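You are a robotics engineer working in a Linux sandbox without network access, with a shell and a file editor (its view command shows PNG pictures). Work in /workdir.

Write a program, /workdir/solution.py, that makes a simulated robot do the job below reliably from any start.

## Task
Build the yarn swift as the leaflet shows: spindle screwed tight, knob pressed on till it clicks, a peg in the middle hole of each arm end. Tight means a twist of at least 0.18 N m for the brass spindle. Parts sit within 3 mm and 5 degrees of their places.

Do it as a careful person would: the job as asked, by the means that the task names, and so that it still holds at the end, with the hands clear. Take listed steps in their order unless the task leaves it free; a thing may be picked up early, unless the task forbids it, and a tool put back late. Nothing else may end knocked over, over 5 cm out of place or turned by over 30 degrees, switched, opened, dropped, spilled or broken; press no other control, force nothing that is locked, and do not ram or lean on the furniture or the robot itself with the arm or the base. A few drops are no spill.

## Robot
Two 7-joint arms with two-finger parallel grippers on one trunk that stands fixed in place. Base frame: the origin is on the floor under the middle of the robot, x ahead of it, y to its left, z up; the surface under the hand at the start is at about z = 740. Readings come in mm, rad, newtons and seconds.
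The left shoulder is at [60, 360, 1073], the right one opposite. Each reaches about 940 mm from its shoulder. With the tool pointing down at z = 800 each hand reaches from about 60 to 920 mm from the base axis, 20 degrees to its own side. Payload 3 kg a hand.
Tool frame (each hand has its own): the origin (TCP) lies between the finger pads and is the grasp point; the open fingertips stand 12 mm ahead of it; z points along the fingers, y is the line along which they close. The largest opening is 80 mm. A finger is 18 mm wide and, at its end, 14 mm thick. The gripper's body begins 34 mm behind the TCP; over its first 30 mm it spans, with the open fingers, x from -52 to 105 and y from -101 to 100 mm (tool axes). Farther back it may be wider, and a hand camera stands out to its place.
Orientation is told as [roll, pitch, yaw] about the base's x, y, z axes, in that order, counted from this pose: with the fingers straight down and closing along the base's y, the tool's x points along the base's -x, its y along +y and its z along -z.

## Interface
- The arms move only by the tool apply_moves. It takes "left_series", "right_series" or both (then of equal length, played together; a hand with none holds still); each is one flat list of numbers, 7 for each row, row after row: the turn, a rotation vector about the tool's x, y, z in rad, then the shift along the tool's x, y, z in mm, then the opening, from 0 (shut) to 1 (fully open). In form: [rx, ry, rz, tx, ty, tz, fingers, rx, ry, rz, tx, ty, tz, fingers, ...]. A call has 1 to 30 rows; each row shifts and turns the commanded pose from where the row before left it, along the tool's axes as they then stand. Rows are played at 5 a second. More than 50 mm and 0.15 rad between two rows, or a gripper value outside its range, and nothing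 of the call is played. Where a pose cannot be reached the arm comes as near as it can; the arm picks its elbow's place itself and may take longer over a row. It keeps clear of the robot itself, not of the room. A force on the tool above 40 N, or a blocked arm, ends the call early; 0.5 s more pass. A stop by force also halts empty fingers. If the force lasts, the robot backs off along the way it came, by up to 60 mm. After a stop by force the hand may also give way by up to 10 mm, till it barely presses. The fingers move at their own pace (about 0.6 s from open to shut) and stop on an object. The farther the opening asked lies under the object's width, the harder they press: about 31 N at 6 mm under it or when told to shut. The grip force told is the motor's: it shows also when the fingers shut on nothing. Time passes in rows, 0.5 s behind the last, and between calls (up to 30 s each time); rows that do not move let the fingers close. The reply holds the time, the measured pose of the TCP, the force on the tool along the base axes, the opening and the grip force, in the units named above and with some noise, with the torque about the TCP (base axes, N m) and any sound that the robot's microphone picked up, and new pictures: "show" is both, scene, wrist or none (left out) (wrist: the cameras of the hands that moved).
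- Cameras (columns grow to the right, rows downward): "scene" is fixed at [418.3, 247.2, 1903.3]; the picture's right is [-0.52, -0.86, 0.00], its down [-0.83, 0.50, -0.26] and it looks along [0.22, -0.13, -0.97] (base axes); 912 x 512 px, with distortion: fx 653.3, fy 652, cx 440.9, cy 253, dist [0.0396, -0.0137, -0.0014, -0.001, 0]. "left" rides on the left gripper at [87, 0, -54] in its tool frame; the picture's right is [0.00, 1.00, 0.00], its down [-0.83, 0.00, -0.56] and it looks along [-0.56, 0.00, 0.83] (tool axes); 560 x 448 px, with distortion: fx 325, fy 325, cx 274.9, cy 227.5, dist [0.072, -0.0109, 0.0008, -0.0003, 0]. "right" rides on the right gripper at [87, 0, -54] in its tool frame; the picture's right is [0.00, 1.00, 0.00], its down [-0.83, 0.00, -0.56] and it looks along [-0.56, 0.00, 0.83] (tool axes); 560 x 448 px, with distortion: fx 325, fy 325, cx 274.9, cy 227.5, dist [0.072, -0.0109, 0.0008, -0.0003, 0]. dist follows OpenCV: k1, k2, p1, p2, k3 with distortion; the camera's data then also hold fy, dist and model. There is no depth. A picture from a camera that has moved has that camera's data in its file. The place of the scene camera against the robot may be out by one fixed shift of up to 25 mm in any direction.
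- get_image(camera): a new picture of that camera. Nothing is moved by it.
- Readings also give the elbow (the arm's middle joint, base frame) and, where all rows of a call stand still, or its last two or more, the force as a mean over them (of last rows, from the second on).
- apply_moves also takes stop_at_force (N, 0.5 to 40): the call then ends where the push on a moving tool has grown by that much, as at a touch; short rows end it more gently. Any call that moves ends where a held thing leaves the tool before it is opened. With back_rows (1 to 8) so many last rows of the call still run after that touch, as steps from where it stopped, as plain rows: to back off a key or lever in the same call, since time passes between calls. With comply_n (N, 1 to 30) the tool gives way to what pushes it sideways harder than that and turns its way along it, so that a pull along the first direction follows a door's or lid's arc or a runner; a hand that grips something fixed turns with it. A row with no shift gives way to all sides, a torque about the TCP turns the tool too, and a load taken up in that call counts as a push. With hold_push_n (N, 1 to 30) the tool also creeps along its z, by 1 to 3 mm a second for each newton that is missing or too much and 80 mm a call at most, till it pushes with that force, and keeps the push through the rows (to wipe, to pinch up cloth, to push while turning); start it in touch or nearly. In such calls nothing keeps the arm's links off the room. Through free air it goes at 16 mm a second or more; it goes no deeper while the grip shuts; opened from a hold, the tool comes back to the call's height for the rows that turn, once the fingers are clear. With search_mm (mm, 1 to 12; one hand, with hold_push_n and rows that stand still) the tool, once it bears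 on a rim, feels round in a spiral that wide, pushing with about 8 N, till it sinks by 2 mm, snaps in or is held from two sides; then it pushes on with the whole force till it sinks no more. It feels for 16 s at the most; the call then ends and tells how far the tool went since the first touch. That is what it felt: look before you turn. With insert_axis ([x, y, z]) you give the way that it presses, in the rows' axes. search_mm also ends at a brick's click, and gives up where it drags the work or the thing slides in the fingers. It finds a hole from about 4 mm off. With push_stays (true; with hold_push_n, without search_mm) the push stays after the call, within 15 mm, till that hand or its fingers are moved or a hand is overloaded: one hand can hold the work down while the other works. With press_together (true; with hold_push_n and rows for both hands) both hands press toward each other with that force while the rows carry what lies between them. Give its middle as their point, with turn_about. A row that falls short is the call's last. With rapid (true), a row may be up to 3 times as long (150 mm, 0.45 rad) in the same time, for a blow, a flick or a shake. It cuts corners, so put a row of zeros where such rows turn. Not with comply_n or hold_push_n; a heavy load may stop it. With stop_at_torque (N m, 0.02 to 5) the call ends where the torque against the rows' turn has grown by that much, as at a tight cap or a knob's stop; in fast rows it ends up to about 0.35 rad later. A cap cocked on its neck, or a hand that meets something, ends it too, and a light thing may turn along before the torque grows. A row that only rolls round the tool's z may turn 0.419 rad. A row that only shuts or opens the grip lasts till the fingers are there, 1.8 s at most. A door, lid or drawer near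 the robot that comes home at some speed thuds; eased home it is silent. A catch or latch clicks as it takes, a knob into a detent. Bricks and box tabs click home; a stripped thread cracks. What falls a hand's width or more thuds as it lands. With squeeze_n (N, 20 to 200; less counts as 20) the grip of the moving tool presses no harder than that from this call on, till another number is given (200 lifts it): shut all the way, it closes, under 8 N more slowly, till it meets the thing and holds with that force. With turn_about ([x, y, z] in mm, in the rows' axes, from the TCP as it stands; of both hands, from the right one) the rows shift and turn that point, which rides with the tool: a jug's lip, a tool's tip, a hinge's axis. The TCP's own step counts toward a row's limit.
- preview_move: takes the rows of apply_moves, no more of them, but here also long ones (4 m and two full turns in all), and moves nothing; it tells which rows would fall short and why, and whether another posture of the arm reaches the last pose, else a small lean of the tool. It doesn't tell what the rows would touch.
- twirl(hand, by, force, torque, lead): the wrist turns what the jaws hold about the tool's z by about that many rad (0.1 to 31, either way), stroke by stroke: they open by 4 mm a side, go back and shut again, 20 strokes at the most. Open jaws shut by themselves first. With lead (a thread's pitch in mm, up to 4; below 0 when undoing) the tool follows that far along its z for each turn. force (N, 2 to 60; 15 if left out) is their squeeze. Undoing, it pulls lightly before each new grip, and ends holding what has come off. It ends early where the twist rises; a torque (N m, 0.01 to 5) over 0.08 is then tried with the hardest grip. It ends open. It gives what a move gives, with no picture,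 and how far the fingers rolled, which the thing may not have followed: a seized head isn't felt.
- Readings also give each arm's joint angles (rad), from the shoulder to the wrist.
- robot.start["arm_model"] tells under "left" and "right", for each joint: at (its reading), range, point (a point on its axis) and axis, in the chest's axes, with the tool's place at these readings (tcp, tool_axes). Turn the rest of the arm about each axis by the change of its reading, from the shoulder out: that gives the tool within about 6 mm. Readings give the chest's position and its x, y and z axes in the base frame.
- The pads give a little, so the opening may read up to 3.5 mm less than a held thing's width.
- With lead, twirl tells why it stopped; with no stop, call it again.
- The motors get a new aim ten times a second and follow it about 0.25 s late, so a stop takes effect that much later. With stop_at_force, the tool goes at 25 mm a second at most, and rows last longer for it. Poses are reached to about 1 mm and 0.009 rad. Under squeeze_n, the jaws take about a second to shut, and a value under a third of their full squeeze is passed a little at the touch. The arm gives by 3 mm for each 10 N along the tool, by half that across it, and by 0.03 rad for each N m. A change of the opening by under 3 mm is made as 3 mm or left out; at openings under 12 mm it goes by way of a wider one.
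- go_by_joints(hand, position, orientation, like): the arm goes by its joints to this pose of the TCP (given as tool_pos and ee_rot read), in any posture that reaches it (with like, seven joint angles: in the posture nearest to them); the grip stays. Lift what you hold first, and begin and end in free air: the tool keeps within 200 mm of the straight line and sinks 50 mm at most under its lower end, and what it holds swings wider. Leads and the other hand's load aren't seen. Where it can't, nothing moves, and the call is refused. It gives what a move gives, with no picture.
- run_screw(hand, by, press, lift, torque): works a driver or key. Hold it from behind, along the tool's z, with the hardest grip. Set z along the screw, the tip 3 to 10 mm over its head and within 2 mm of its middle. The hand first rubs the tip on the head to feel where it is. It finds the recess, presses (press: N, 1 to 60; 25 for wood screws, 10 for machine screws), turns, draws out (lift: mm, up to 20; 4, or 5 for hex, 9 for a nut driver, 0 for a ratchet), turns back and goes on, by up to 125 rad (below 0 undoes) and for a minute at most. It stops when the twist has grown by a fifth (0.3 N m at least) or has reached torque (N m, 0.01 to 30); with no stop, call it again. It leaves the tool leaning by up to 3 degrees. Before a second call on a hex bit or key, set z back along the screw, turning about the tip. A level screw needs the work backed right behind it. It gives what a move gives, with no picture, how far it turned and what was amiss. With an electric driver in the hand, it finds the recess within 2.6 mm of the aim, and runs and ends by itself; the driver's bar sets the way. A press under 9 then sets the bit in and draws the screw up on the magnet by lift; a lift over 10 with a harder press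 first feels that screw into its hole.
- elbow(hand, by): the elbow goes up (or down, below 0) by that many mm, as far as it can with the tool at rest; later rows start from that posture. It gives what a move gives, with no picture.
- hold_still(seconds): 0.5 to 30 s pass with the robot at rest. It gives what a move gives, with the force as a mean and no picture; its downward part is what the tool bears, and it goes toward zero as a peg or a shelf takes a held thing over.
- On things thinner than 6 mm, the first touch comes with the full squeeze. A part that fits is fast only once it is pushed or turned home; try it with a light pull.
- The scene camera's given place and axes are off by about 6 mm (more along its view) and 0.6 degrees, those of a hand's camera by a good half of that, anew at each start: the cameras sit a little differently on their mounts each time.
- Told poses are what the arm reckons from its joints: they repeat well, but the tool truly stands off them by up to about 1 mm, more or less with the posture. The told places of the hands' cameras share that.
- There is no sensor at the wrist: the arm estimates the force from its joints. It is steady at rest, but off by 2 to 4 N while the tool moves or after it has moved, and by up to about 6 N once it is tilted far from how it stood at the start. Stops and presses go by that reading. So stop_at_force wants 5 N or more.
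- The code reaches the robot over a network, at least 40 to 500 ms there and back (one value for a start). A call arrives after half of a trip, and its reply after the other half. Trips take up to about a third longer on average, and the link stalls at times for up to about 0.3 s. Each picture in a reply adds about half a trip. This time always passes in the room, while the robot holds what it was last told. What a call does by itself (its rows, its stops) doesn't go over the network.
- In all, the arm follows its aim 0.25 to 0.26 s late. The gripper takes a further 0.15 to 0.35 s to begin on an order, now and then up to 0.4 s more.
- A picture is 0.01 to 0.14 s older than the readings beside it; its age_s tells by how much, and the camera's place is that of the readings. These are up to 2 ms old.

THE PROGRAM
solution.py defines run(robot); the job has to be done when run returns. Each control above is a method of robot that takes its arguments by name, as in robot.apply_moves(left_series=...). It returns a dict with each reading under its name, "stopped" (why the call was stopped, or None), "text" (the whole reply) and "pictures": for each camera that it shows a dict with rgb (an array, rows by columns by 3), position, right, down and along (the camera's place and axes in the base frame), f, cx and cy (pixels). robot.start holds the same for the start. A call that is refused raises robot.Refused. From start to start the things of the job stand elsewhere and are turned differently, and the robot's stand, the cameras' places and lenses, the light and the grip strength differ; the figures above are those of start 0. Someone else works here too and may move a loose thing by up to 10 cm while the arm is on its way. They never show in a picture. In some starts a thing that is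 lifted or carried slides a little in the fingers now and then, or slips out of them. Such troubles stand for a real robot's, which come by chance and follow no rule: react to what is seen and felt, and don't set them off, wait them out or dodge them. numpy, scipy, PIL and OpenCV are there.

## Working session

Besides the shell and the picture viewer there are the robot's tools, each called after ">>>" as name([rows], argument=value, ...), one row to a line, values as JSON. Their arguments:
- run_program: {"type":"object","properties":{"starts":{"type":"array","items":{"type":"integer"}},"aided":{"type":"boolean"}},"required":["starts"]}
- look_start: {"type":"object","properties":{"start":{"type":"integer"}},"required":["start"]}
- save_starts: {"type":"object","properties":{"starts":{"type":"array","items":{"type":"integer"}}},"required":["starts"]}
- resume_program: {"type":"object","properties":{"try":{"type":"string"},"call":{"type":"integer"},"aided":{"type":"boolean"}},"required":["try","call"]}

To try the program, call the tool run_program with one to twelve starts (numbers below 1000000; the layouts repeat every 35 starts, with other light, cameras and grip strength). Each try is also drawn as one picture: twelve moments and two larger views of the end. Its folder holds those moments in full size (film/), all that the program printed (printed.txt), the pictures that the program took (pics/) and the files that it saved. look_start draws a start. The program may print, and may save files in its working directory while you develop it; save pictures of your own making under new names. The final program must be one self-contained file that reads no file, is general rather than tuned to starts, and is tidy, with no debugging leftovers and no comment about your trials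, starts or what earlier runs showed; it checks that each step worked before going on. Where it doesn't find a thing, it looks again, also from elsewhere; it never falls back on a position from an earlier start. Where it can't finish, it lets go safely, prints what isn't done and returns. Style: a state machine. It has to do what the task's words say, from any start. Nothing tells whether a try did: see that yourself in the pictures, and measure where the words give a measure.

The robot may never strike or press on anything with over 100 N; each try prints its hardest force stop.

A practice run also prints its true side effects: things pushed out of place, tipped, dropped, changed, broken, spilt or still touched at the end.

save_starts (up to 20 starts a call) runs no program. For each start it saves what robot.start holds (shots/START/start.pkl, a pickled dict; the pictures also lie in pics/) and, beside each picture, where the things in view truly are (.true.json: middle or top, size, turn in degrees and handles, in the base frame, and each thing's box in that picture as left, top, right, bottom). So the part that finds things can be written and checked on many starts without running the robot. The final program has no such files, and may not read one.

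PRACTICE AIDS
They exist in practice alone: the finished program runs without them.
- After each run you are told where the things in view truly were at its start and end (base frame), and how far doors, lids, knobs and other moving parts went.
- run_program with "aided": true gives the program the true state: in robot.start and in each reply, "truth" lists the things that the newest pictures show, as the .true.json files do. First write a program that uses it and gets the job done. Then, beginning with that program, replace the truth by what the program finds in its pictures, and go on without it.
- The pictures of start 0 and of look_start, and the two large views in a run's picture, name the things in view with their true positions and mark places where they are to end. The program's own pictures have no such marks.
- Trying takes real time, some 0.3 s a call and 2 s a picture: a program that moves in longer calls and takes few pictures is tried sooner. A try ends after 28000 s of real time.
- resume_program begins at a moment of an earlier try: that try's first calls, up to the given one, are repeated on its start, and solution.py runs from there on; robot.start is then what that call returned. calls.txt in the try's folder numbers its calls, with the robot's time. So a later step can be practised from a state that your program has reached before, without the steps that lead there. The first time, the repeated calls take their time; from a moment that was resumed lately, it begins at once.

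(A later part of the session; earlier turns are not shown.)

```bash
cd /workdir; cat src/30_reach.py src/35_plan.py src/40_arm.py
```

```text
# ---------------------------------------------------------------- reach and clearance

UPPER_ARM_LENGTH, FOREARM_LENGTH, FOREARM_KINK = 326.6, 392.8, 0.212
WRIST_BEHIND, WRIST_ASIDE = 207.0, 88.0
# Balls that enclose the wrist, with a margin: offsets along the forearm and along the hinge, and radius.
WRIST_BALLS = np.array([(0, 0, 66), (0, 70, 66), (-90, 85, 50), (-150, 10, 66)])


class Posture:
    """How an arm with its elbow up stands for each of a stack of tool poses."""

    def __init__(self, arm, tools):
        tools = np.asarray(tools).reshape(-1, 4, 4)
        fingers = tools[:, :3, 2]
        flange = tools[:, :3, 3] - WRIST_BEHIND * fingers
        self.wrist = flange
        for _ in range(3):
            line = self.wrist - arm.shoulder
            self.stretch = np.linalg.norm(line, axis=1)
            opposite = (FOREARM_LENGTH ** 2 + self.stretch ** 2 - UPPER_ARM_LENGTH ** 2) / (2 * FOREARM_LENGTH * self.stretch)
            dip = (np.arccos(np.clip(opposite, -1, 1)) + FOREARM_KINK - np.arcsin(line[:, 2] / self.stretch))[:, None]
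            outward = unit(line * (1, 1, 0))
            self.forearm = np.cos(dip) * outward - np.sin(dip) * UP
            aside = unit((self.forearm * fingers).sum(1, keepdims=True) * fingers - self.forearm)
            self.wrist = flange + WRIST_ASIDE * aside
        self.hinge = np.cross(fingers, aside)
        self.bend = (fingers * (-np.sin(dip) * outward - np.cos(dip) * UP)).sum(1)
        roll = -np.arctan2((aside * tools[:, :3, 1]).sum(1), (aside * tools[:, :3, 0]).sum(1))
        middle = arm.roll_range.mean()
        self.roll = middle + wrap(roll - middle)
        self.roll_left = np.ptp(arm.roll_range) / 2 - abs(self.roll - middle)

    def possible(self):
        """Whether work can be done there, with some reach to spare for corrections."""
        return (self.stretch < 717.5) & (self.stretch > 250) & (self.bend > 0.08) & (self.roll_left > 0.2)

    def passable(self):
        return (self.stretch < 721) & (self.stretch > 240) & (self.bend > 0.01) & (self.roll_left > 0.06)

    def strain(self):
        return (np.interp(self.stretch, (685, 705, 717), (0, 1, 5)) + np.clip(0.7 - self.roll_left, 0, None) * 3
                + np.clip(0.35 - self.bend, 0, None) * 5)


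GRIPPER = Shape(PLASTIC, [box((-25, 25), (-104, 104), (-140, -31), PLASTIC),
                          box((-55, -20), (-19, 19), (-79, -41), PLASTIC),
                          box((20, 116), (-19, 19), (-84, -44), PLASTIC),
                          Solid(np.r_[52 * circle(12) - 100 * UP, 52 * circle(12) - 295 * UP], PLASTIC)])


class Obstacles:
    """Points on everything that a hand, and what it holds, has to keep clear of."""

    def __init__(self, things, table):
        self.points = np.vstack([carry(thing.at, thing.shape.skin) for thing in things])
        self.table = table

    def clearance(self, things, within=12.0, floating=()):
        """The least gap from the things to the obstacles, the walls and the table."""
        least = within
        for thing in things:
            corners = carry(thing.at, thing.shape.corners)
            low, high = corners.min(0), corners.max(0)
            least = min(least, low[1] - self.table.right + 5, self.table.left - high[1] + 5)
            if thing not in floating:
                least = min(least, low[2] - self.table.z)
            near = self.points[((self.points > low - within) & (self.points < high + within)).all(1)]
            if len(near) and least > -2:
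                least = min(least, thing.shape.gap_to(carry(inverse(thing.at), near), within).min())
        return least

    def clear_of_arm(self, arm, tool):
        """Whether the wrist keeps well away from all this, and from where the other hand waits."""
        posture, radii = Posture(arm, tool), WRIST_BALLS[:, 2]
        middles = posture.wrist + WRIST_BALLS[:, :2] @ np.r_[posture.forearm, posture.hinge]
        tall = self.points[self.points[:, 2] > (middles[:, 2] - radii).min()]
        other = self.table.parking(-arm.side)[:2, 3]
        gaps = (middles[:, 2] - self.table.z, middles[:, 1] - self.table.right + 15, self.table.left + 15 - middles[:, 1],
                np.linalg.norm(middles[:, :2] - other, axis=1) - 150, *np.linalg.norm(tall[:, None] - middles, axis=2))
        return -arm.side * tool[1, 3] < 220 and (gaps > radii).all()

    def room(self, arm, tool, width):
        """The widest gap beside each pad that a hand has at a grasp (0: none), and a cost of crowding."""
        body = self.clearance([Thing("gripper", GRIPPER, tool)])
        if body > 1 and self.clear_of_arm(arm, tool):
            for gap, margin, cost in ((10, 5, 0), (6, 3, 0.7), (3.5, 1.5, 2.5), (2, 0.7, 6)):
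                fingers = fingers_at(tool, width + 2 * gap)
                if lowest(fingers) < self.table.z + 1.5:
                    break
                if self.clearance(fingers, margin + 1, fingers) > margin:
                    return gap, cost + (12 - body) / 3
        return 0, np.inf


def gripper_at(tool, opening):
    return [Thing("gripper", GRIPPER, tool), *fingers_at(tool, opening)]


def lowest(things):
    return min(carry(thing.at, thing.shape.corners)[:, 2].min() for thing in things)

# ---------------------------------------------------------------- planning grasps

# One way for an arm to have a part in its fingers: the poses of tool and part, and the room beside each pad.
Hold = namedtuple("Hold", "cost arm grasp tool at gap")
STAGING_COST = 7.0


def holds(keys, shape, at, obstacles, askew=(0.0,)):
    """The best hold on a shape at a pose for each pair of arm and grasp that has one.

    Fingers that come askew by an angle turn the part into line as they shut.
    """
    found = {}
    skews = np.array([about("z", angle) for angle in askew])
    skew = np.repeat(np.abs(askew), len(shape.spins))
    for arm in dict.fromkeys(arm for arm, _ in keys):
        grasps = [grasp for owner, grasp in keys if owner is arm]
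        square = at @ shape.spins @ np.array([grasp.tool for grasp in grasps])[:, None]
        tools = np.tile(square, (1, len(askew), 1, 1))
        tools[..., :3, :3] = np.repeat(skews, len(shape.spins), 0)[:, :3, :3] @ tools[..., :3, :3]
        posture, cant = Posture(arm, tools), abs(tools[..., 2, 1])
        usable = (posture.possible() & Posture(arm, raised(tools)).possible()).reshape(cant.shape)
        usable &= (tools[..., 2, 2] < 0.05) & (cant < (0.75 if isinstance(shape, Bar) else 0.3))
        strain = (posture.strain() + 0.25 * abs(posture.roll)).reshape(cant.shape) + 1 + tools[..., 2, 2] + 10 * (cant + skew)
        for g, grasp in enumerate(grasps):
            best = None
            for i in sorted(np.flatnonzero(usable[g]), key=strain[g].__getitem__):
                cost = grasp.cost + strain[g, i]
                if best and best.cost <= cost:
                    break
                gap, crowding = obstacles.room(arm, tools[g, i], grasp.width + 35 * skew[i])
                if gap and (not best or cost + crowding < best.cost):
                    spun = at @ shape.spins[i % len(shape.spins)]
                    best = Hold(cost + crowding, arm, grasp, tools[g, i], spun, gap + 17.5 * skew[i])
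            if best:
                found[arm, grasp] = best
    return found


def best_pair(first, second):
    """The cheapest two holds, one from each place, with the same arm and grasp."""
    pairs = [(hold.cost + second[key].cost - hold.grasp.cost, hold, second[key])
             for key, hold in first.items() if key in second]
    return min(pairs, key=lambda pair: pair[0], default=(np.inf, None, None))


def open_spots(arms, obstacles, reach, count):
    """Bare spots on the table that the arms reach easily, the roomiest first and well spread."""
    spots = PLAN[::8, ::8].reshape(-1, 3) + obstacles.table.z * UP
    distances = np.array([np.linalg.norm((spots - arm.shoulder)[:, :2], axis=1) for arm in arms])
    keep = (distances.min(0) < 720) & (obstacles.table.inset_at(spots) > 60)
    spots, distances = spots[keep], distances[:, keep]
    room = np.minimum(cKDTree(obstacles.points[:, :2]).query(spots[:, :2])[0], obstacles.table.inset_at(spots))
    merit = np.minimum(room, reach + 60) - 0.15 * np.clip(distances - 680, 0, 200).sum(0)
    chosen = []
    for spot in spots[np.argsort(-merit)]:
        if len(chosen) < count and all(np.linalg.norm(spot - other) > 60 for other in chosen):
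            chosen.append(spot)
    return chosen


def stages(arms, shape, obstacles):
    """Poses on the table at which a part may be put down to be gripped anew."""
    for spot in open_spots(arms, obstacles, np.linalg.norm(shape.corners, axis=1).max(), 14):
        for rest in shape.rests[:1 if isinstance(shape, Bar) else 2]:
            turns = 1 if isinstance(shape, Turned) and tilt_of(rest.at) < 0.1 else 8
            for yaw in np.arange(turns) * (PI if isinstance(shape, Bar) else 2 * PI) / turns:
                part = Thing("staged", shape, flat(*spot, yaw) @ rest.at)
                on_table = obstacles.table.inset_at(carry(part.at, shape.corners)).min() > 20
                if on_table and obstacles.clearance([part], floating=[part]) > 10:
                    yield part.at


def plan_carry(arms, thing, goal, obstacles, reserved, held=None, regrip=False):
    """The first carry on a part's way to its goal: hold at the start, hold at the end, end pose.

    For a regrip, or where no grasp serves at both places, the part goes by way of stages on the
    table, which keep clear of what is reserved as well.  A part in a hand starts from that hold.
    The carry of an overturned bar has no end, for the bar has to change hands first.
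    """
    shape = thing.shape
    keys = list(itertools.product(arms, shape.grasps))
    at_start = {(held.arm, held.grasp): held} if held else holds(keys, shape, thing.at, obstacles)
    if not at_start:
        at_start = holds(list(itertools.product(arms, shape.far_grasps)), shape, thing.at, obstacles, np.arange(-4, 5) / 10)
    at_goal = holds([key for key in keys if key[1].firm], shape, goal, obstacles)
    if not at_start or not at_goal:
        return None
    if all(grasp.quarters for _, grasp in at_start):
        return min(at_start.values(), key=lambda hold: hold.cost), None, None
    cost, pick, place = best_pair(at_start, at_goal)
    best = cost + 100 * regrip, pick, place, goal
    floor = min(hold.cost for hold in at_start.values()) + min(hold.cost for hold in at_goal.values()) + STAGING_COST
    halfway = []
    for stage in stages(arms, shape, reserved):
        if best[0] < floor + 2 + len(halfway) / 15:
            break
        at_stage = holds([*at_start | at_goal], shape, stage, obstacles)
        cost, pick, place = best_pair(at_start, at_stage)
        halfway.append((cost, pick, place, stage))
        cost += best_pair(at_stage, at_goal)[0] + STAGING_COST
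        if cost < best[0]:
            best = cost, pick, place, stage
    if not np.isfinite(best[0]):
        changed = [way for way in halfway if abs(way[3][2, 2] - thing.at[2, 2]) > 0.5 and way[1]]
        best = min(changed or halfway, key=lambda way: way[0], default=best)
    return best[1:] if np.isfinite(best[0]) else None


def plan_meeting(giver, taker, others, table):
    """Where one hand can pass an overturned bar on by a face nearer its top: its pose, the other's hold."""
    shape, quarters = giver.load.shape, giver.hold.grasp.quarters
    keys = [(taker, grasp) for grasp in shape.grasps if abs(grasp.quarters) < abs(quarters)]
    obstacles, ways = Obstacles(others, table), []
    for x, height, swivel, yaw in itertools.product((560, 630, 700), (120, 170, 220), (0, 0.3, -0.3), (0, PI)):
        at = flat(x, 0, table.z + height, swivel) @ about("x", -giver.side * PI / 4) @ about("z", yaw) @ shape.rests[quarters].at
        tool = at @ inverse(giver.in_hand)
        posture, hand = Posture(giver, tool), giver.hand_at(tool)
        if posture.possible()[0] and obstacles.clearance(hand, 26) > 25 and obstacles.clear_of_arm(giver, tool):
            for hold in holds(keys, shape, at, Obstacles(others + hand[:3], table)).values():
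                ways.append((hold.cost + posture.strain()[0] + height / 50 + 5 * abs(swivel), tool, hold))
    if not ways:
        raise Trouble(f"the hands cannot meet to turn the {giver.load.name} over")
    return min(ways, key=lambda way: way[0])[1:]


def plan_drag(arms, part, obstacles):
    """How shut fingertips can slide a part nearer and into the open: arm, tool pose on top of it, shift."""
    pieces = [carry(part.at, solid.corners) for solid in part.shape.solids]
    tops = np.array([(*corners.mean(0)[:2], corners[:, 2].max()) for corners in pieces])
    ways = []
    for arm, top, lean in itertools.product(arms, tops[tops[:, 2] > tops[:, 2].max() - 1], np.arange(0, 1.1, 0.15)):
        tool = tool_at((0, 0, 0), math.atan2(*(top - arm.shoulder)[1::-1]), -lean)
        tool = shift(*top - carry(tool, (-9.5 * (lean > 0), 0, 12))) @ tool
        for step in 65 * circle(12):
            path = [shift(*share * step) @ tool for share in (0, 0.5, 1)]
            if Posture(arm, [raised(tool), *path]).possible().all() and all(obstacles.room(arm, there, 0)[0] for there in path):
                moved = [Thing("moved", part.shape, shift(*share * step) @ part.at) for share in (0.3, 0.6, 1)]
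                room = sum(obstacles.clearance([thing], 15, moved) for thing in moved)
                distance = np.linalg.norm((top + step - arm.shoulder)[:2])
                if obstacles.table.inset_at(moved[-1].at[:3, 3]) > 50:
                    ways.append((max(distance, 700) / 10 - room / 5 + 2 * lean, arm, tool, step))
    if not ways:
        raise Trouble(f"no hand gets at the {part.name}")
    return min(ways, key=lambda way: way[0])[1:]


def choose_site(arms, foot, others, table, former):
    """The pose of the lower foot at which the swift has the most room and both arms reach it."""
    points = np.vstack([carry(thing.at, thing.shape.skin) for thing in others])
    low = cKDTree(points[:, :2])
    tall = cKDTree(points[points[:, 2] > table.z + 45][:, :2])
    here = [(*foot.at[:2, 3], yaw_of(foot.at))]
    sites = np.array(here + list(itertools.product(range(440, 760, 15), range(-300, 300, 15), np.arange(12) * PI / 12)))
    middles = sites[:, :2]
    spokes = sites[:, 2, None] + np.arange(4) * PI / 2
    spokes = np.stack([np.cos(spokes), np.sin(spokes)], -1)
    feet = middles[:, None, None] + spokes[:, :, None] * np.array([0, 30, 60, 85, 100])[:, None]
    holes = middles[:, None] + 110 * spokes
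    room = low.query(feet, distance_upper_bound=120)[0].min((1, 2)) - 23
    reach = [np.linalg.norm(middles - arm.shoulder[:2], axis=1) for arm in arms]
    peg_reach = np.linalg.norm(holes - arms[-1].shoulder[:2], axis=2).max(1)
    cost = (np.clip(50 - room, 0, None) / 10 + (room < 8) * 100
            + np.clip(290 - tall.query(middles)[0], 0, None) / 15
            + np.clip(80 - table.inset_at(holes).min(1), 0, None) / 10 + (table.inset_at(holes).min(1) < 12) * 100
            + sum(np.clip(distance - 710, 0, None) for distance in reach) / 15
            + np.clip(peg_reach - 750, 0, None) / 10)
    cost[0] -= 2 if former is None else 6
    x, y, yaw = sites[cost.argmin()]
    return flat(x, y, table.z, yaw)


# ---------------------------------------------------------------- one arm

FULL_OPENING = 80.0
GIVE = 0.35  # mm that the arm yields for each newton


class Arm:
    """One arm: its latest readings, its camera, the part that it holds, and its plain moves."""

    def __init__(self, robot, name):
        self.robot, self.name, self.camera = robot, name, Camera()
        model = robot.start["arm_model"][name]
        self.shoulder = np.add(model["point"][0], robot.start["chest position"])
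        self.side = np.sign(self.shoulder[1])
        self.roll_range = np.sort(np.sign(np.dot(model["axis"][6], model["tool_axes"][2])) * np.array(model["range"][6]))
        self.load = self.in_hand = self.hold = None
        self.opening, self.clicks = FULL_OPENING, 0
        self.read(robot.start)
        self.first_view = self.view_in(robot.start)
        self.eye = inverse(self.tool) @ self.first_view.told

    def read(self, reply):
        turn = Rotation.from_euler("xyz", reply[self.name + "_ee_rot"]).as_rotvec()
        self.tool = pose(reply[self.name + "_tool_pos"], turn) @ DOWN
        self.width = reply[self.name + "_gripper_width"]
        self.force = np.array(reply[self.name + "_contact_force"])
        self.moment = np.array(reply[self.name + "_moment"])
        self.joints = np.array(reply[self.name + "_joint angles"])
        self.clicks += bool(re.search("heard:.*(snap|click)", reply["text"]))
        if self.load:
            self.load.at = self.tool @ self.in_hand
        return reply["stopped"]

    def view_in(self, reply):
        return View(reply["pictures"][self.name], self.camera, fingers_at(self.tool, self.width))

    def picture(self):
        return self.view_in(self.robot.get_image(camera=self.name))

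    def view_from(self, tool):
        return self.first_view.imagined(tool @ self.eye, self.hand_at(tool)[1:])

    def hand_at(self, tool):
        """The hand and its load, with the tool at a pose."""
        hand = gripper_at(tool, max(self.width, self.opening))
        return hand + [Thing("load", self.load.shape, tool @ self.in_hand)] if self.load else hand

    def sweep(self, start, end, stride=40.0):
        """Poses from start to end; the roll goes the way round that the last joint allows."""
        rolls = Posture(self, [start, end]).roll
        swing = unit(np.cross(start[:3, 2], end[:3, 2])) * math.acos(np.clip(start[:3, 2] @ end[:3, 2], -1, 1))
        line = end[:3, 3] - start[:3, 3]
        for count in itertools.count(int(np.linalg.norm(line) / stride) + 1):
            shares = np.arange(1, count + 1) / count
            tools = np.array([shift(*start[:3, 3] + share * line) @ pose(turn=share * swing) @ shift(*-start[:3, 3]) @ start
                              for share in shares])
            lacking = np.interp(shares, (0, 1), rolls) - Posture(self, tools).roll
            tools = [tool @ about("z", angle) for tool, angle in zip(tools, lacking)]
            if count > 90 or max(apart(a, b)[1] for a, b in zip([start, *tools], tools)) < 0.13:
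                return tools

    def play(self, tools, **options):
        """Takes the tool through the poses; returns why it was stopped, if it was."""
        steps = [inverse(a) @ b for a, b in zip([self.tool, *tools], tools)]
        rows = [[*turn_of(step), *step[:3, 3], self.opening / FULL_OPENING] for step in steps]
        for first in range(0, len(rows), 30):
            options[self.name + "_series"] = np.ravel(rows[first:first + 30]).tolist()
            stopped = self.read(self.robot.apply_moves(**options))
            if self.load and self.width < self.hold.grasp.width - 6:
                part, self.load = self.load, None
                part.lose()
                raise Trouble(f"the {part.name} slipped out of the fingers")
            if stopped:
                return stopped
        return None

    def follow(self, tools):
        """A move through free air that has to arrive."""
        stopped = self.play([*tools, tools[-1]])
        if stopped or apart(self.tool, tools[-1])[0] > 6:
            raise Trouble(f"the {self.name} hand did not get through: {stopped or 'out of reach'}")

    def move(self, goal):
        self.follow(self.sweep(self.tool, goal))

    def untwist(self):
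        """Trades the upper arm's twist for a turn of the shoulder; the tool stays where it is."""
        self.read(self.robot.elbow(hand=self.name, by=200))
        like = self.joints * (1, 0, 0, 1, 1, 1, 1) + np.eye(7)[0] * self.joints[2]
        angles = Rotation.from_matrix((self.tool @ inverse(DOWN))[:3, :3]).as_euler("xyz")
        self.read(self.robot.go_by_joints(hand=self.name, position=self.tool[:3, 3].tolist(),
                                          orientation=angles.tolist(), like=like.tolist()))

    def settle(self, goal, tip):
        """Small moves until the point of the tool that belongs at tip is there."""
        point = carry(inverse(goal), tip)
        for _ in range(3):
            miss, askew = tip - carry(self.tool, point), apart(self.tool, goal)[1] > 0.01
            if np.linalg.norm(miss[:2]) < 0.3 and not askew:
                break
            self.move(goal if askew else shift(*miss) @ self.tool)

    def feel(self, goal, force, stride=5.0):
        """A slow move that ends at a touch; returns whether it did."""
        return bool(self.play(self.sweep(self.tool, goal, stride), stop_at_force=force))

    def press(self, force, rows, **options):
        """Presses straight down, however the tool leans."""
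        self.play([self.tool] * rows, hold_push_n=force, insert_axis=(-self.tool[2, :3]).tolist(), **options)

    def push_along(self, step, force):
        """Shifts the tool while it presses straight down."""
        self.play(self.sweep(self.tool, shift(*step) @ self.tool, 6), hold_push_n=force, insert_axis=(-self.tool[2, :3]).tolist())

    def ease_off(self):
        """Takes back what the arm has given under its push."""
        if self.force[2] > 6:
            self.play([shift(z=GIVE * self.force[2]) @ self.tool])

    def roll(self, angle, stride, lead=0.0, **options):
        """Turns about the tool's z and advances by lead for each rad."""
        angles = np.linspace(0, angle, math.ceil(abs(angle) / stride - 1e-6) + 1)[1:]
        if self.play([self.tool @ pose((0, 0, lead * a), (0, 0, a)) for a in angles], **options):
            raise Trouble(f"the {self.name} hand was stopped in its turn")

    def reach_for(self, part, tool, opening):
        """Brings the fingers from hovering down around a part."""
        self.opening = min(opening, FULL_OPENING)
        self.follow([raised(tool)] * 3)
        if self.feel(tool, 10):
            raise Trouble(f"the fingers met something on their way to the {part.name}")

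    def grip(self, part, width):
        self.set_opening(0)
        if not width - 5 < self.width < width + 3.5:
            raise Trouble(f"the fingers missed the {part.name}")

    def set_opening(self, opening, **options):
        self.opening = min(opening, FULL_OPENING)
        self.play([self.tool], **options)

    def take(self, part, hold):
        self.load, self.in_hand, self.hold = part, inverse(self.tool) @ part.at, hold
        part.on, part.held = None, True

    def withdraw(self, gap):
        """Lets go and takes the hand up."""
        start = self.tool
        if self.load:
            self.load.held, self.load = False, None
        self.set_opening(self.width + 2 * gap)
        self.feel(raised(start, 30), 15)
        self.opening = FULL_OPENING
        self.play([*self.sweep(self.tool, raised(start)), raised(start)])
```

```bash
cd /workdir; cat src/50_scene.py src/60_work.py
```

```text
# ---------------------------------------------------------------- what stands where

GOOD_MATCH = {BRASS: 0.3, WALNUT: 0.45, BEECH: 0.45, RED: 0.45}


class Scene:
    """The things on the table, as far as the pictures have shown them."""

    def __init__(self):
        self.table = Table(740.0)
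        self.leaflet, self.yarn = Thing("leaflet", LEAFLET), Thing("yarn", YARN_BALL)
        self.block = Thing("block", BLOCK)
        self.lower_foot, self.upper_foot = Thing("lower foot", LOWER_FOOT), Thing("upper foot", UPPER_FOOT)
        self.lower_arm, self.upper_arm = Thing("lower arm", LOWER_ARM), Thing("upper arm", UPPER_ARM)
        self.spindle, self.knob = Thing("spindle", SPINDLE), Thing("knob", KNOB)
        self.pegs = [Thing("peg", PEG) for _ in PEG_SLOTS]
        self.bars = [self.lower_foot, self.upper_foot, self.lower_arm, self.upper_arm]
        self.parts = [self.lower_foot, self.upper_foot, self.spindle, self.lower_arm, self.upper_arm, self.knob, *self.pegs]
        self.pin_in_doubt = False

    def known(self, *without):
        things = (self.leaflet, self.yarn, self.block, *self.parts)
        return [thing for thing in things if thing.at is not None and not thing.held and thing not in without]

    def group(self, thing):
        """A thing and all that rides on it."""
        return [thing] + [rider for part in self.parts if part.on is thing for rider in self.group(part)]

    def put(self, thing, at):
        motion = at @ inverse(thing.at)
        for member in self.group(thing):
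            member.at = motion @ member.at

    def calibrate(self, views, reaches):
        """Fits the cameras' mounts, the table's height and all the parts to the views at once."""
        things = self.known(self.leaflet, self.yarn)
        height = Freedom(things, (0, 0, 20, 0, 0, 0), np.eye(4))
        freedoms = [sliding(*self.group(thing)) for thing in things if thing.on is None]
        freedoms += [MountFreedom(camera) for camera in {view.camera: None for view in views}]
        fit(views, things, [height, *freedoms, *map(JitterFreedom, views)], self.known(), reaches)
        self.table.z += height.moved[2]

    def find_block(self, views):
        """The pegs tell which way round the block stands."""
        for thing in (self.block, *self.pegs):
            thing.at = None
        scene, best = self.known(), 0.0
        for score, at in search(views, BLOCK, scene, self.table, BLOCK.rests)[:2]:
            block = Thing("trial", BLOCK, at)
            chosen = best_views(views, block, scene, 4)
            score += np.mean([try_pose(chosen, PEG, at @ slot, [*scene, block], (6, 2))[0] for slot in PEG_SLOTS])
            if score > best:
                best, self.block.at = score, at
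        if self.block.at is not None:
            for peg, slot in zip(self.pegs, PEG_SLOTS):
                peg.at, peg.on = self.block.at @ slot, self.block

    def find_bystanders(self, views):
        """The leaflet, which faces the robot, and the ball of yarn."""
        self.leaflet.at = self.yarn.at = None
        for thing, level, size in ((self.leaflet, 0, (420, 30)), (self.yarn, 45, (100, 100))):
            evidence = plan_view(views, [view.cover(self.known()) for view in views], thing.shape.stuff, self.table.z + level)
            for x, y, yaw in peaks(np.where(self.table.inset > 0, evidence, -0.5), *size, 1):
                thing.at = flat(x, y, self.table.z, wrap(yaw - PI / 2, PI))
                if thing is self.leaflet:
                    thing.at = thing.at @ shift(-15)
                    fit(views, [thing], [sliding(thing)], self.known(), (8, 4, 2))

    def find(self, part, views, strictness=1.0, as_laid_out=False):
        """Searches for a part on the whole table, and where it may sit in something."""
        part.lose()
        scene, needed = self.known(), strictness * GOOD_MATCH[part.shape.stuff]
        rests = part.shape.rests[:1] if as_laid_out else part.shape.rests
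        matches = [(score, at, None) for score, at in search(views, part.shape, scene, self.table, rests, not as_laid_out)]
        for seat, taker in self.seats(part) + self.slots(part) + self.perches(part):
            chosen = best_views(views, Thing("trial", part.shape, seat), scene, 4)
            score, at = try_pose(chosen, part.shape, seat, scene, (4, 2) if taker else (12, 6, 3, 2), not taker)
            if apart(seat, at)[0] < (2.5 if taker else 4) and score > needed:
                matches.append((score + 0.15 * bool(taker), at, taker))
        if not as_laid_out and all(match[0] < needed + 0.2 for match in matches):
            matches += self.matches_on_top(part.shape, views)
        score, at, on = max(matches, key=lambda match: match[0], default=(0, None, None))
        if score > needed:
            part.at, part.on = at, on
            if part is self.spindle and tilt_of(at) > 1:
                self.orient_spindle(best_views(views, part, scene, 3))

    def matches_on_top(self, shape, views):
        """Where a shape may have come to lie on the block, on other bars or on the swift."""
        scene, matches = self.known(), []
        for level in (21, 70) if self.lower_arm.on else (21,):
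            for score, at in search(views, shape, scene, self.table, shape.rests, level=level)[:3]:
                at = propped(shape, shift(z=-6) @ at, scene, self.table)
                if at is not None and score > 0.2:
                    chosen = best_views(views, Thing("trial", shape, at), scene, 4)
                    score, at = try_pose(chosen, shape, at, scene, (12, 6, 3, 2), True)
                    matches.append((0.85 * score, at, None))
        return matches

    def top_board(self, root):
        """What best shows where a stack stands."""
        return [root, *(thing for thing in self.group(root) if thing in self.bars)][-1]

    def find_group(self, root, views):
        """Searches for the block or the swift by its topmost board; it is taken to have turned little."""
        top, before = self.top_board(root), root.at
        was, rest = top.at, top.shape.rests[0]._replace(yaws=1)
        matches = search(views, top.shape, self.known(*self.group(root)), self.table, [rest], level=max(was[2, 3] - self.table.z, 0))
        turns = (0, PI / 2) if top in (self.upper_foot, self.upper_arm) else (0,)
        for (_, at), turn in itertools.product(matches, turns):
            yaw = yaw_of(was) + wrap(yaw_of(at) + turn - yaw_of(was), PI)
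            self.put(root, flat(*at[:3, 3], yaw) @ inverse(was) @ before)
            if abs(yaw - yaw_of(was)) < PI / (2 * len(turns)) and self.track(top, views):
                return True
        self.put(root, before)
        return False

    def check(self, thing, views):
        """Whether a thing is where it should be; None where the views cannot tell."""
        chosen = best_views(views, thing, self.known(thing), 3)
        if chosen and vagueness([Edges(view, thing, self.known()) for view in chosen], thing.at[:3, 3]) < 0.6:
            return self.track(thing, chosen)
        return None

    def refresh(self, views):
        """Checks all that the views should show and searches for the rest; returns what is missing."""
        missing = []
        for root in [thing for thing in self.known(self.leaflet, self.yarn) if not thing.on]:
            top = self.top_board(root)
            if self.check(top, views) is False:
                if root in self.parts and len(self.group(root)) == 1:
                    root.lose()
                elif not self.find_group(root, views):
                    missing.append(root)
                    continue
            for rider in self.group(top)[1:]:
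                if self.check(rider, views) is False:
                    rider.lose()
        for part in self.parts:
            if part.at is None:
                self.find(part, views)
        return missing + [part for part in self.parts if part.at is None]

    def orient_spindle(self, views):
        """Turns the lying spindle's long pin to the end that shows one, and notes if that is in doubt."""
        scene, merits = self.known(self.spindle), []
        ways = self.spindle.at, self.spindle.at @ END_FOR_END
        for at in ways:
            contrast = pin_contrast(views, at, scene)
            tip = carry(at, [(0, 0, 58)])
            buried = any(thing.shape.gap_to(carry(inverse(thing.at), tip), 5)[0] < -1 for thing in scene)
            merits.append(-1 if buried else 0.22 if contrast is None else contrast)
        self.spindle.at, self.pin_in_doubt = ways[np.argmax(merits)], np.ptp(merits) < 0.15

    def survey(self, views):
        """Finds everything roughly, calibrates the cameras on it, and finds it again."""
        self.table.trace(views)
        for parts, strictness, reaches in ((self.bars, 0.1, (8, 5, 3, 2)), ([*self.bars, self.knob, self.spindle], 1, (3, 2))):
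            for part in parts:
                part.at = None
            self.find_block(views)
            for part in parts:
                self.find(part, views, strictness, as_laid_out=True)
            self.calibrate(views, reaches)
            self.find_bystanders(views)

    def track(self, thing, views):
        """Corrects the pose of a thing and of all that it is joined to; returns whether it was there."""
        root = thing
        while root.on:
            root = root.on
        group = self.group(root)
        before = [member.at for member in group]
        best = GOOD_MATCH[thing.shape.stuff], before

        def plays():
            return [Freedom(self.group(member), member.shape.play, member.at) for member in group[1:]]

        tries = [(0, ()), (0, (12, 6, 3))]
        if isinstance(root.shape, Turned) and tilt_of(root.at) > 1:
            tries += [(turn, (12, 6, 3)) for turn in (0.2, -0.2)]
        for turn, reaches in tries:
            if best[0] < 0.7:
                middle = carry(root.at, root.shape.core.mean(0))
                self.put(root, flat(*middle, turn) @ shift(*-middle) @ root.at)
                if reaches:
                    fit(views, group, [sliding(*group), *plays()], self.known(), reaches)
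                freedom = Freedom(group, (1.5, 1.5, 0, 0, 0, 0.02), shift(*root.at[:3, 3]))
                all_edges = fit(views, group, [freedom, *plays()], self.known(), (4, 2.5, 2))
                score = support(edges for edges in all_edges if edges.thing is thing) - 0.03 * bool(reaches)
                if score > best[0]:
                    best = score, [member.at for member in group]
                for member, at in zip(group, before):
                    member.at = at
        for member, at in zip(group, best[1]):
            member.at = at
        return best[1] is not before

    def swift(self):
        return self.group(self.lower_foot)

    def seats(self, part):
        """Where a part can go on the swift as that stands now, each with the part that takes it."""
        swift = self.swift()
        below = self.knob if part in self.pegs else self.parts[self.parts.index(part) - 1]
        if part is self.lower_foot or below not in swift or below.at is None or below.held:
            return []
        if part is self.upper_foot:
            return [(below.at @ about("z", PI / 2), below)]
        if part is self.spindle:
            return [(below.at @ shift(z=height), below) for height in (25.5, 23, 20)]
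        if part in self.pegs:
            holes = [(arm.at @ shift(side * 110, 0, 18), arm) for arm in (self.lower_arm, self.upper_arm) for side in (1, -1)]
            return sorted(self.vacant(holes), key=lambda hole: -hole[0][0, 3])
        x, y = carry(self.spindle.at, (0, 0, 50))[:2]
        yaw = yaw_of(self.lower_arm.at) + PI / 2 if part is self.upper_arm else yaw_of(self.lower_foot.at)
        return [(flat(x, y, self.table.z + (74 if part is self.knob else 52), yaw), below)]

    def slots(self, part):
        """Where a part may stand in the block."""
        slots = PEG_SLOTS if part in self.pegs else [SPINDLE_SLOT] if part is self.spindle else []
        return [] if self.block.at is None else self.vacant([(self.block.at @ slot, self.block) for slot in slots])

    def perches(self, part):
        """How the spindle may lean in the foot's hole when it has missed the nut."""
        if part is not self.spindle or not self.seats(part):
            return []
        return [(self.upper_foot.at @ spin @ pose((0, 0, 15), (0, 0.16, 0)) @ shift(z=10.5), None) for spin in spins(6)]

    def vacant(self, holes):
        return [hole for hole in holes if all(apart(hole[0], peg.at)[0] > 10 for peg in self.pegs if peg.on)]

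    def track_load(self, arm, view):
        """Corrects how a part sits in the fingers; a slide or swing in them has to show clearly."""
        part, before = arm.load, arm.load.at
        frame, up = arm.tool.copy(), way_up(arm.tool)
        frame[:3, 0], frame[:3, 2] = np.cross(frame[:3, 1], up), up
        slack, swing = 1.0 if isinstance(part.shape, Bar) else 0.2, 0.004 if part.shape is PEG else 0.1

        def match(drop, spread, reaches):
            part.at = shift(*-drop * up) @ before
            all_edges = fit([view], [part], [Freedom([part], spread, frame)], [*self.known(), part], reaches)
            return *agreement(all_edges, part), part.at

        share, count, at = match(0, (0.5 * slack, 0.7, 0.3, 0.003, 0.004, 0.003), (5, 3, 2))
        for drop in (0, 5, 10):
            if share < 0.75:
                better, new_count, slid = match(drop, (2 * slack, 0.7, 3, 0.005, swing, 0.01), (16, 8, 4, 2.5))
                if better > 0.6 and (better - share) * min(count, new_count, 100) > 20:
                    share, at = better, slid
        part.at = at if share > 0.3 else before
        arm.take(part, arm.hold)
        return share


# ---------------------------------------------------------------- looking, picking and placing

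class Worker:
    """Looks, picks and places with one hand at a time; the other waits out of the way."""

    def __init__(self, robot):
        self.arms = [Arm(robot, name) for name in HANDS]
        self.scene = Scene()

    def obstacles(self, *without):
        return Obstacles(self.scene.known(*without), self.scene.table)

    def parked(self, arm):
        return apart(arm.tool, self.scene.table.parking(arm.side))[0] < 30

    def park(self, arm):
        """Takes an arm out of the way, by feel if need be, and there undoes any twist of its upper arm."""
        goal = self.scene.table.parking(arm.side)
        if not self.parked(arm):
            try:
                way = self.route(arm, goal)
            except Trouble:
                arm.feel(shift(z=max(goal[2, 3] - arm.tool[2, 3], 0)) @ arm.tool, 12)
                arm.feel(goal, 12)
            else:
                arm.follow(way)
        if abs(arm.joints[2]) > 0.6:
            arm.untwist()

    def route(self, arm, goal):
        """The lowest clear way up, across and down; an empty hand stays above all loose things."""
        obstacles = self.obstacles()
        floor = self.scene.table.z + (45 if arm.load else 125)
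        heights = np.arange(min(arm.tool[2, 3], goal[2, 3]), floor + 300, 20)
        for margin, height in itertools.product((18, 8, 3), heights):
            start, end = (shift(z=max(height - tool[2, 3], 0)) @ tool for tool in (arm.tool, goal))
            across = [start, *arm.sweep(start, end, 25)]
            hands = [arm.hand_at(tool) for tool in across]
            if (min(map(lowest, hands)) > floor
                    and Posture(arm, across).passable().all()
                    and all(obstacles.clearance(hand, margin + 1) > margin and obstacles.clear_of_arm(arm, tool)
                            for hand, tool in zip(hands, across))):
                corners = [arm.tool, start, end, goal]
                return [tool for a, b in zip(corners, corners[1:]) if sum(apart(a, b)) > 0.01 for tool in arm.sweep(a, b)]
        raise Trouble(f"the {arm.name} hand has no clear way")

    def travel(self, arm, goal):
        for other in self.arms:
            if other is not arm or abs(arm.joints[2]) > 1.5:
                self.park(other)
        distance, angle = apart(arm.tool, goal)
        try:
            way = arm.sweep(arm.tool, goal) if distance < 10 and angle < 0.15 else self.route(arm, goal)
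        except Trouble:
            self.park(arm)
            way = self.route(arm, goal)
        arm.follow(way)

    def aimed(self, arm, point, yaw, pitch, distance):
        """The tool pose from which the hand's camera has a point in the middle of its picture."""
        tool = tool_at((0, 0, 0), yaw, pitch)
        return shift(*point - carry(tool @ arm.eye, (0, 0, distance))) @ tool

    def look(self, arm):
        view = arm.picture()
        if arm.load:
            self.scene.track_load(arm, view)
            view.hand = arm.hand_at(arm.tool)[1:]
        return view

    def scan(self):
        """Pictures of the whole table from high up, with each camera from several sides."""
        views, z = [], self.scene.table.z
        for arm in self.arms:
            arm.opening = FULL_OPENING
            arm.move(shift(z=max(z + 260 - arm.tool[2, 3], 0)) @ arm.tool)
            arm.move(tool_at((400, 1.05 * arm.shoulder[1], z + 320)))
        for arm in self.arms:
            side, rest = arm.side, arm.tool
            middle = np.array([700, 50 + 250 * side, z])
            tools = [tool_at((610, y * side, z + 340), 0, 0.35) for y in (370, 50)]
            tools += [self.aimed(arm, middle, yaw * side, pitch, 320) for yaw, pitch in ((-1.3, 0.25), (0, -0.1), (1.2, 0.25))]
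            for tool in tools:
                arm.move(tool)
                views.append(self.look(arm))
            arm.move(rest)
        return views

    def study(self, point, radius, count, earlier=()):
        """Pictures from the free viewpoints that add the most to what is seen around a point."""
        arms = [arm for arm in self.arms if arm.load] or self.arms
        obstacles, floor = self.obstacles(), self.scene.table.z + 128
        targets = point + radius * np.r_[circle(12), 0.6 * circle(8), 0.2 * circle(3)]
        screens = [thing for thing in self.scene.known() if np.linalg.norm(thing.at[:3, 3] - point) > 35]
        choices = []
        for arm, yaw, pitch, far in itertools.product(arms, np.arange(12) * PI / 6, (0, 0.25, 0.5), (0, 60, 130)):
            for aside in (-100, 100) if arm.load else (0,):
                tool = self.aimed(arm, point, yaw, pitch, 210 + 0.6 * radius + far) @ shift(y=aside)
                posture, hand = Posture(arm, tool), arm.hand_at(tool)
                if (posture.possible()[0] and lowest(hand) > floor and obstacles.clearance(hand, 26) > 25
                        and obstacles.clear_of_arm(arm, tool)):
                    view = arm.view_from(tool)
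                    cost = posture.strain()[0] + far / 80 - 2 * pitch + self.parked(arm)
                    choices.append((cost, arm, tool, view.at[:3, 3], view.sees(targets, screens)))
        views = list(earlier)
        while choices and len(views) < len(earlier) + count:
            worth = 6 / len(targets) / (1 + sum(view.sees(targets, screens) for view in views))
            eyes = np.array([point] + [view.at[:3, 3] for view in views])
            choices.sort(key=lambda choice: choice[0] - np.sum(worth * choice[4])
                         + np.clip(150 - np.linalg.norm(eyes - choice[3], axis=1), 0, None).sum() / 30)
            _, arm, tool, _, _ = choices.pop(0)
            self.travel(arm, tool)
            views.append(self.look(arm))
        return views[len(earlier):]

    def pick(self, part, hold):
        """Takes a part up; returns False, untouched, where it no longer lies as planned."""
        arm, scene = hold.arm, self.scene
        part.at = hold.at
        self.travel(arm, raised(hold.tool))
        view = self.look(arm)
        if not scene.track(part, [view]):
            part.lose()
            raise Trouble(f"the {part.name} is not where it was")
        if part is scene.spindle and tilt_of(part.at) > 1 and scene.pin_in_doubt:
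            scene.orient_spindle([view])
        tool = part.at @ inverse(hold.at) @ hold.tool
        distance, angle = apart(hold.tool, tool)
        if distance > 4 or angle > 0.1 or Posture(arm, tool).stretch[0] > 719:
            return False
        arm.reach_for(part, tool, hold.grasp.width + 2 * hold.gap)
        arm.grip(part, hold.grasp.width)
        part.at = tool @ inverse(hold.grasp.tool)
        arm.take(part, hold)
        arm.feel(shift(z=25) @ arm.tool, 25)
        arm.move(shift(z=60) @ tool)
        self.look(arm)
        return True

    def sight(self, arm, tool, target, point):
        """The shift of a tool pose that best shows a point of a target past the held part."""
        obstacles, others = self.obstacles(), self.scene.known()
        ahead = unit((tool @ arm.eye)[:3, 2] * (1, 1, 0))
        choices = []
        for back, aside, up in itertools.product((-30, 0, 30, 60, 90), (-40, 0, 40), (10, 40, 70)):
            there = shift(*aside * np.cross(UP, ahead) - back * ahead + up * UP) @ tool
            hand = arm.hand_at(there)
            if Posture(arm, there).possible()[0] and obstacles.clearance(hand, 11) > 10 and obstacles.clear_of_arm(arm, there):
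                edges = Edges(arm.view_from(there), target, others)
                choices.append((vagueness([edges], point) + math.hypot(back, aside, up) / 1500, there))
        return min(choices, key=lambda choice: choice[0], default=(0, raised(tool)))[1]

    def line_up(self, arm, spin, height):
        """Brings the held part to a height above its seat; returns the tool's pose at the seat."""
        scene, part = self.scene, arm.load

        def seated():
            return scene.seats(part)[0][0] @ spin @ inverse(arm.in_hand)

        seat, taker = scene.seats(part)[0]
        self.travel(arm, self.sight(arm, shift(z=height) @ seated(), taker, seat[:3, 3]))
        if not scene.track(taker, [self.look(arm)]):
            raise Trouble(f"the {taker.name} is not where it was")
        arm.move(shift(z=arm.tool[2, 3] - seated()[2, 3]) @ seated())
        if arm.feel(shift(z=height) @ seated(), 12):
            raise Trouble(f"the {part.name} met something on its way down")
        self.look(arm)
        tip = carry(shift(z=height) @ scene.seats(part)[0][0], (0, 0, part.shape.corners[:, 2].min()))
        arm.settle(shift(z=height) @ seated(), tip)
        return seated()

    def lower(self, arm, tool, play, beyond=4.0):
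        """Lowers the held part till it bears, feeling for the way in if that is more than play too high."""
        arm.feel(shift(z=-beyond) @ tool, 8, 2.0)
        if arm.tool[2, 3] > tool[2, 3] + play and arm.load.shape is not SPINDLE:  # that would swing in the fingers
            arm.press(10, 3, search_mm=3)
            arm.feel(shift(z=tool[2, 3] - beyond - arm.tool[2, 3]) @ arm.tool, 8, 2.0)
        return arm.tool[2, 3] - tool[2, 3]

    def widest_swing(self, point, width, obstacles):
        """The arm that can roll the farthest with its fingers down around a point: arm, first pose, angle."""
        swings = []
        for arm in self.arms:
            middle = tool_at(point) @ about("z", -Posture(arm, tool_at(point)).roll[0])
            tools = [middle @ about("z", roll) for roll in np.arange(arm.roll_range[0] + 0.3, arm.roll_range[1] - 0.3, 0.2)]
            posture = Posture(arm, [*tools, *raised(tools)])
            clear = posture.possible().reshape(2, -1).all(0) & [obstacles.room(arm, tool, width)[0] >= 6 for tool in tools]
            for usable, run in itertools.groupby(zip(clear, tools), key=lambda pair: pair[0]):
                run = [tool for _, tool in run]
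                if usable and len(run) > 3:
                    swings.append((len(run) - posture.stretch[0] / 50, arm, run[0], 0.2 * (len(run) - 1)))
        if not swings:
            raise Trouble("no hand has room to turn the spindle")
        return max(swings, key=lambda swing: swing[0])[1:]
```

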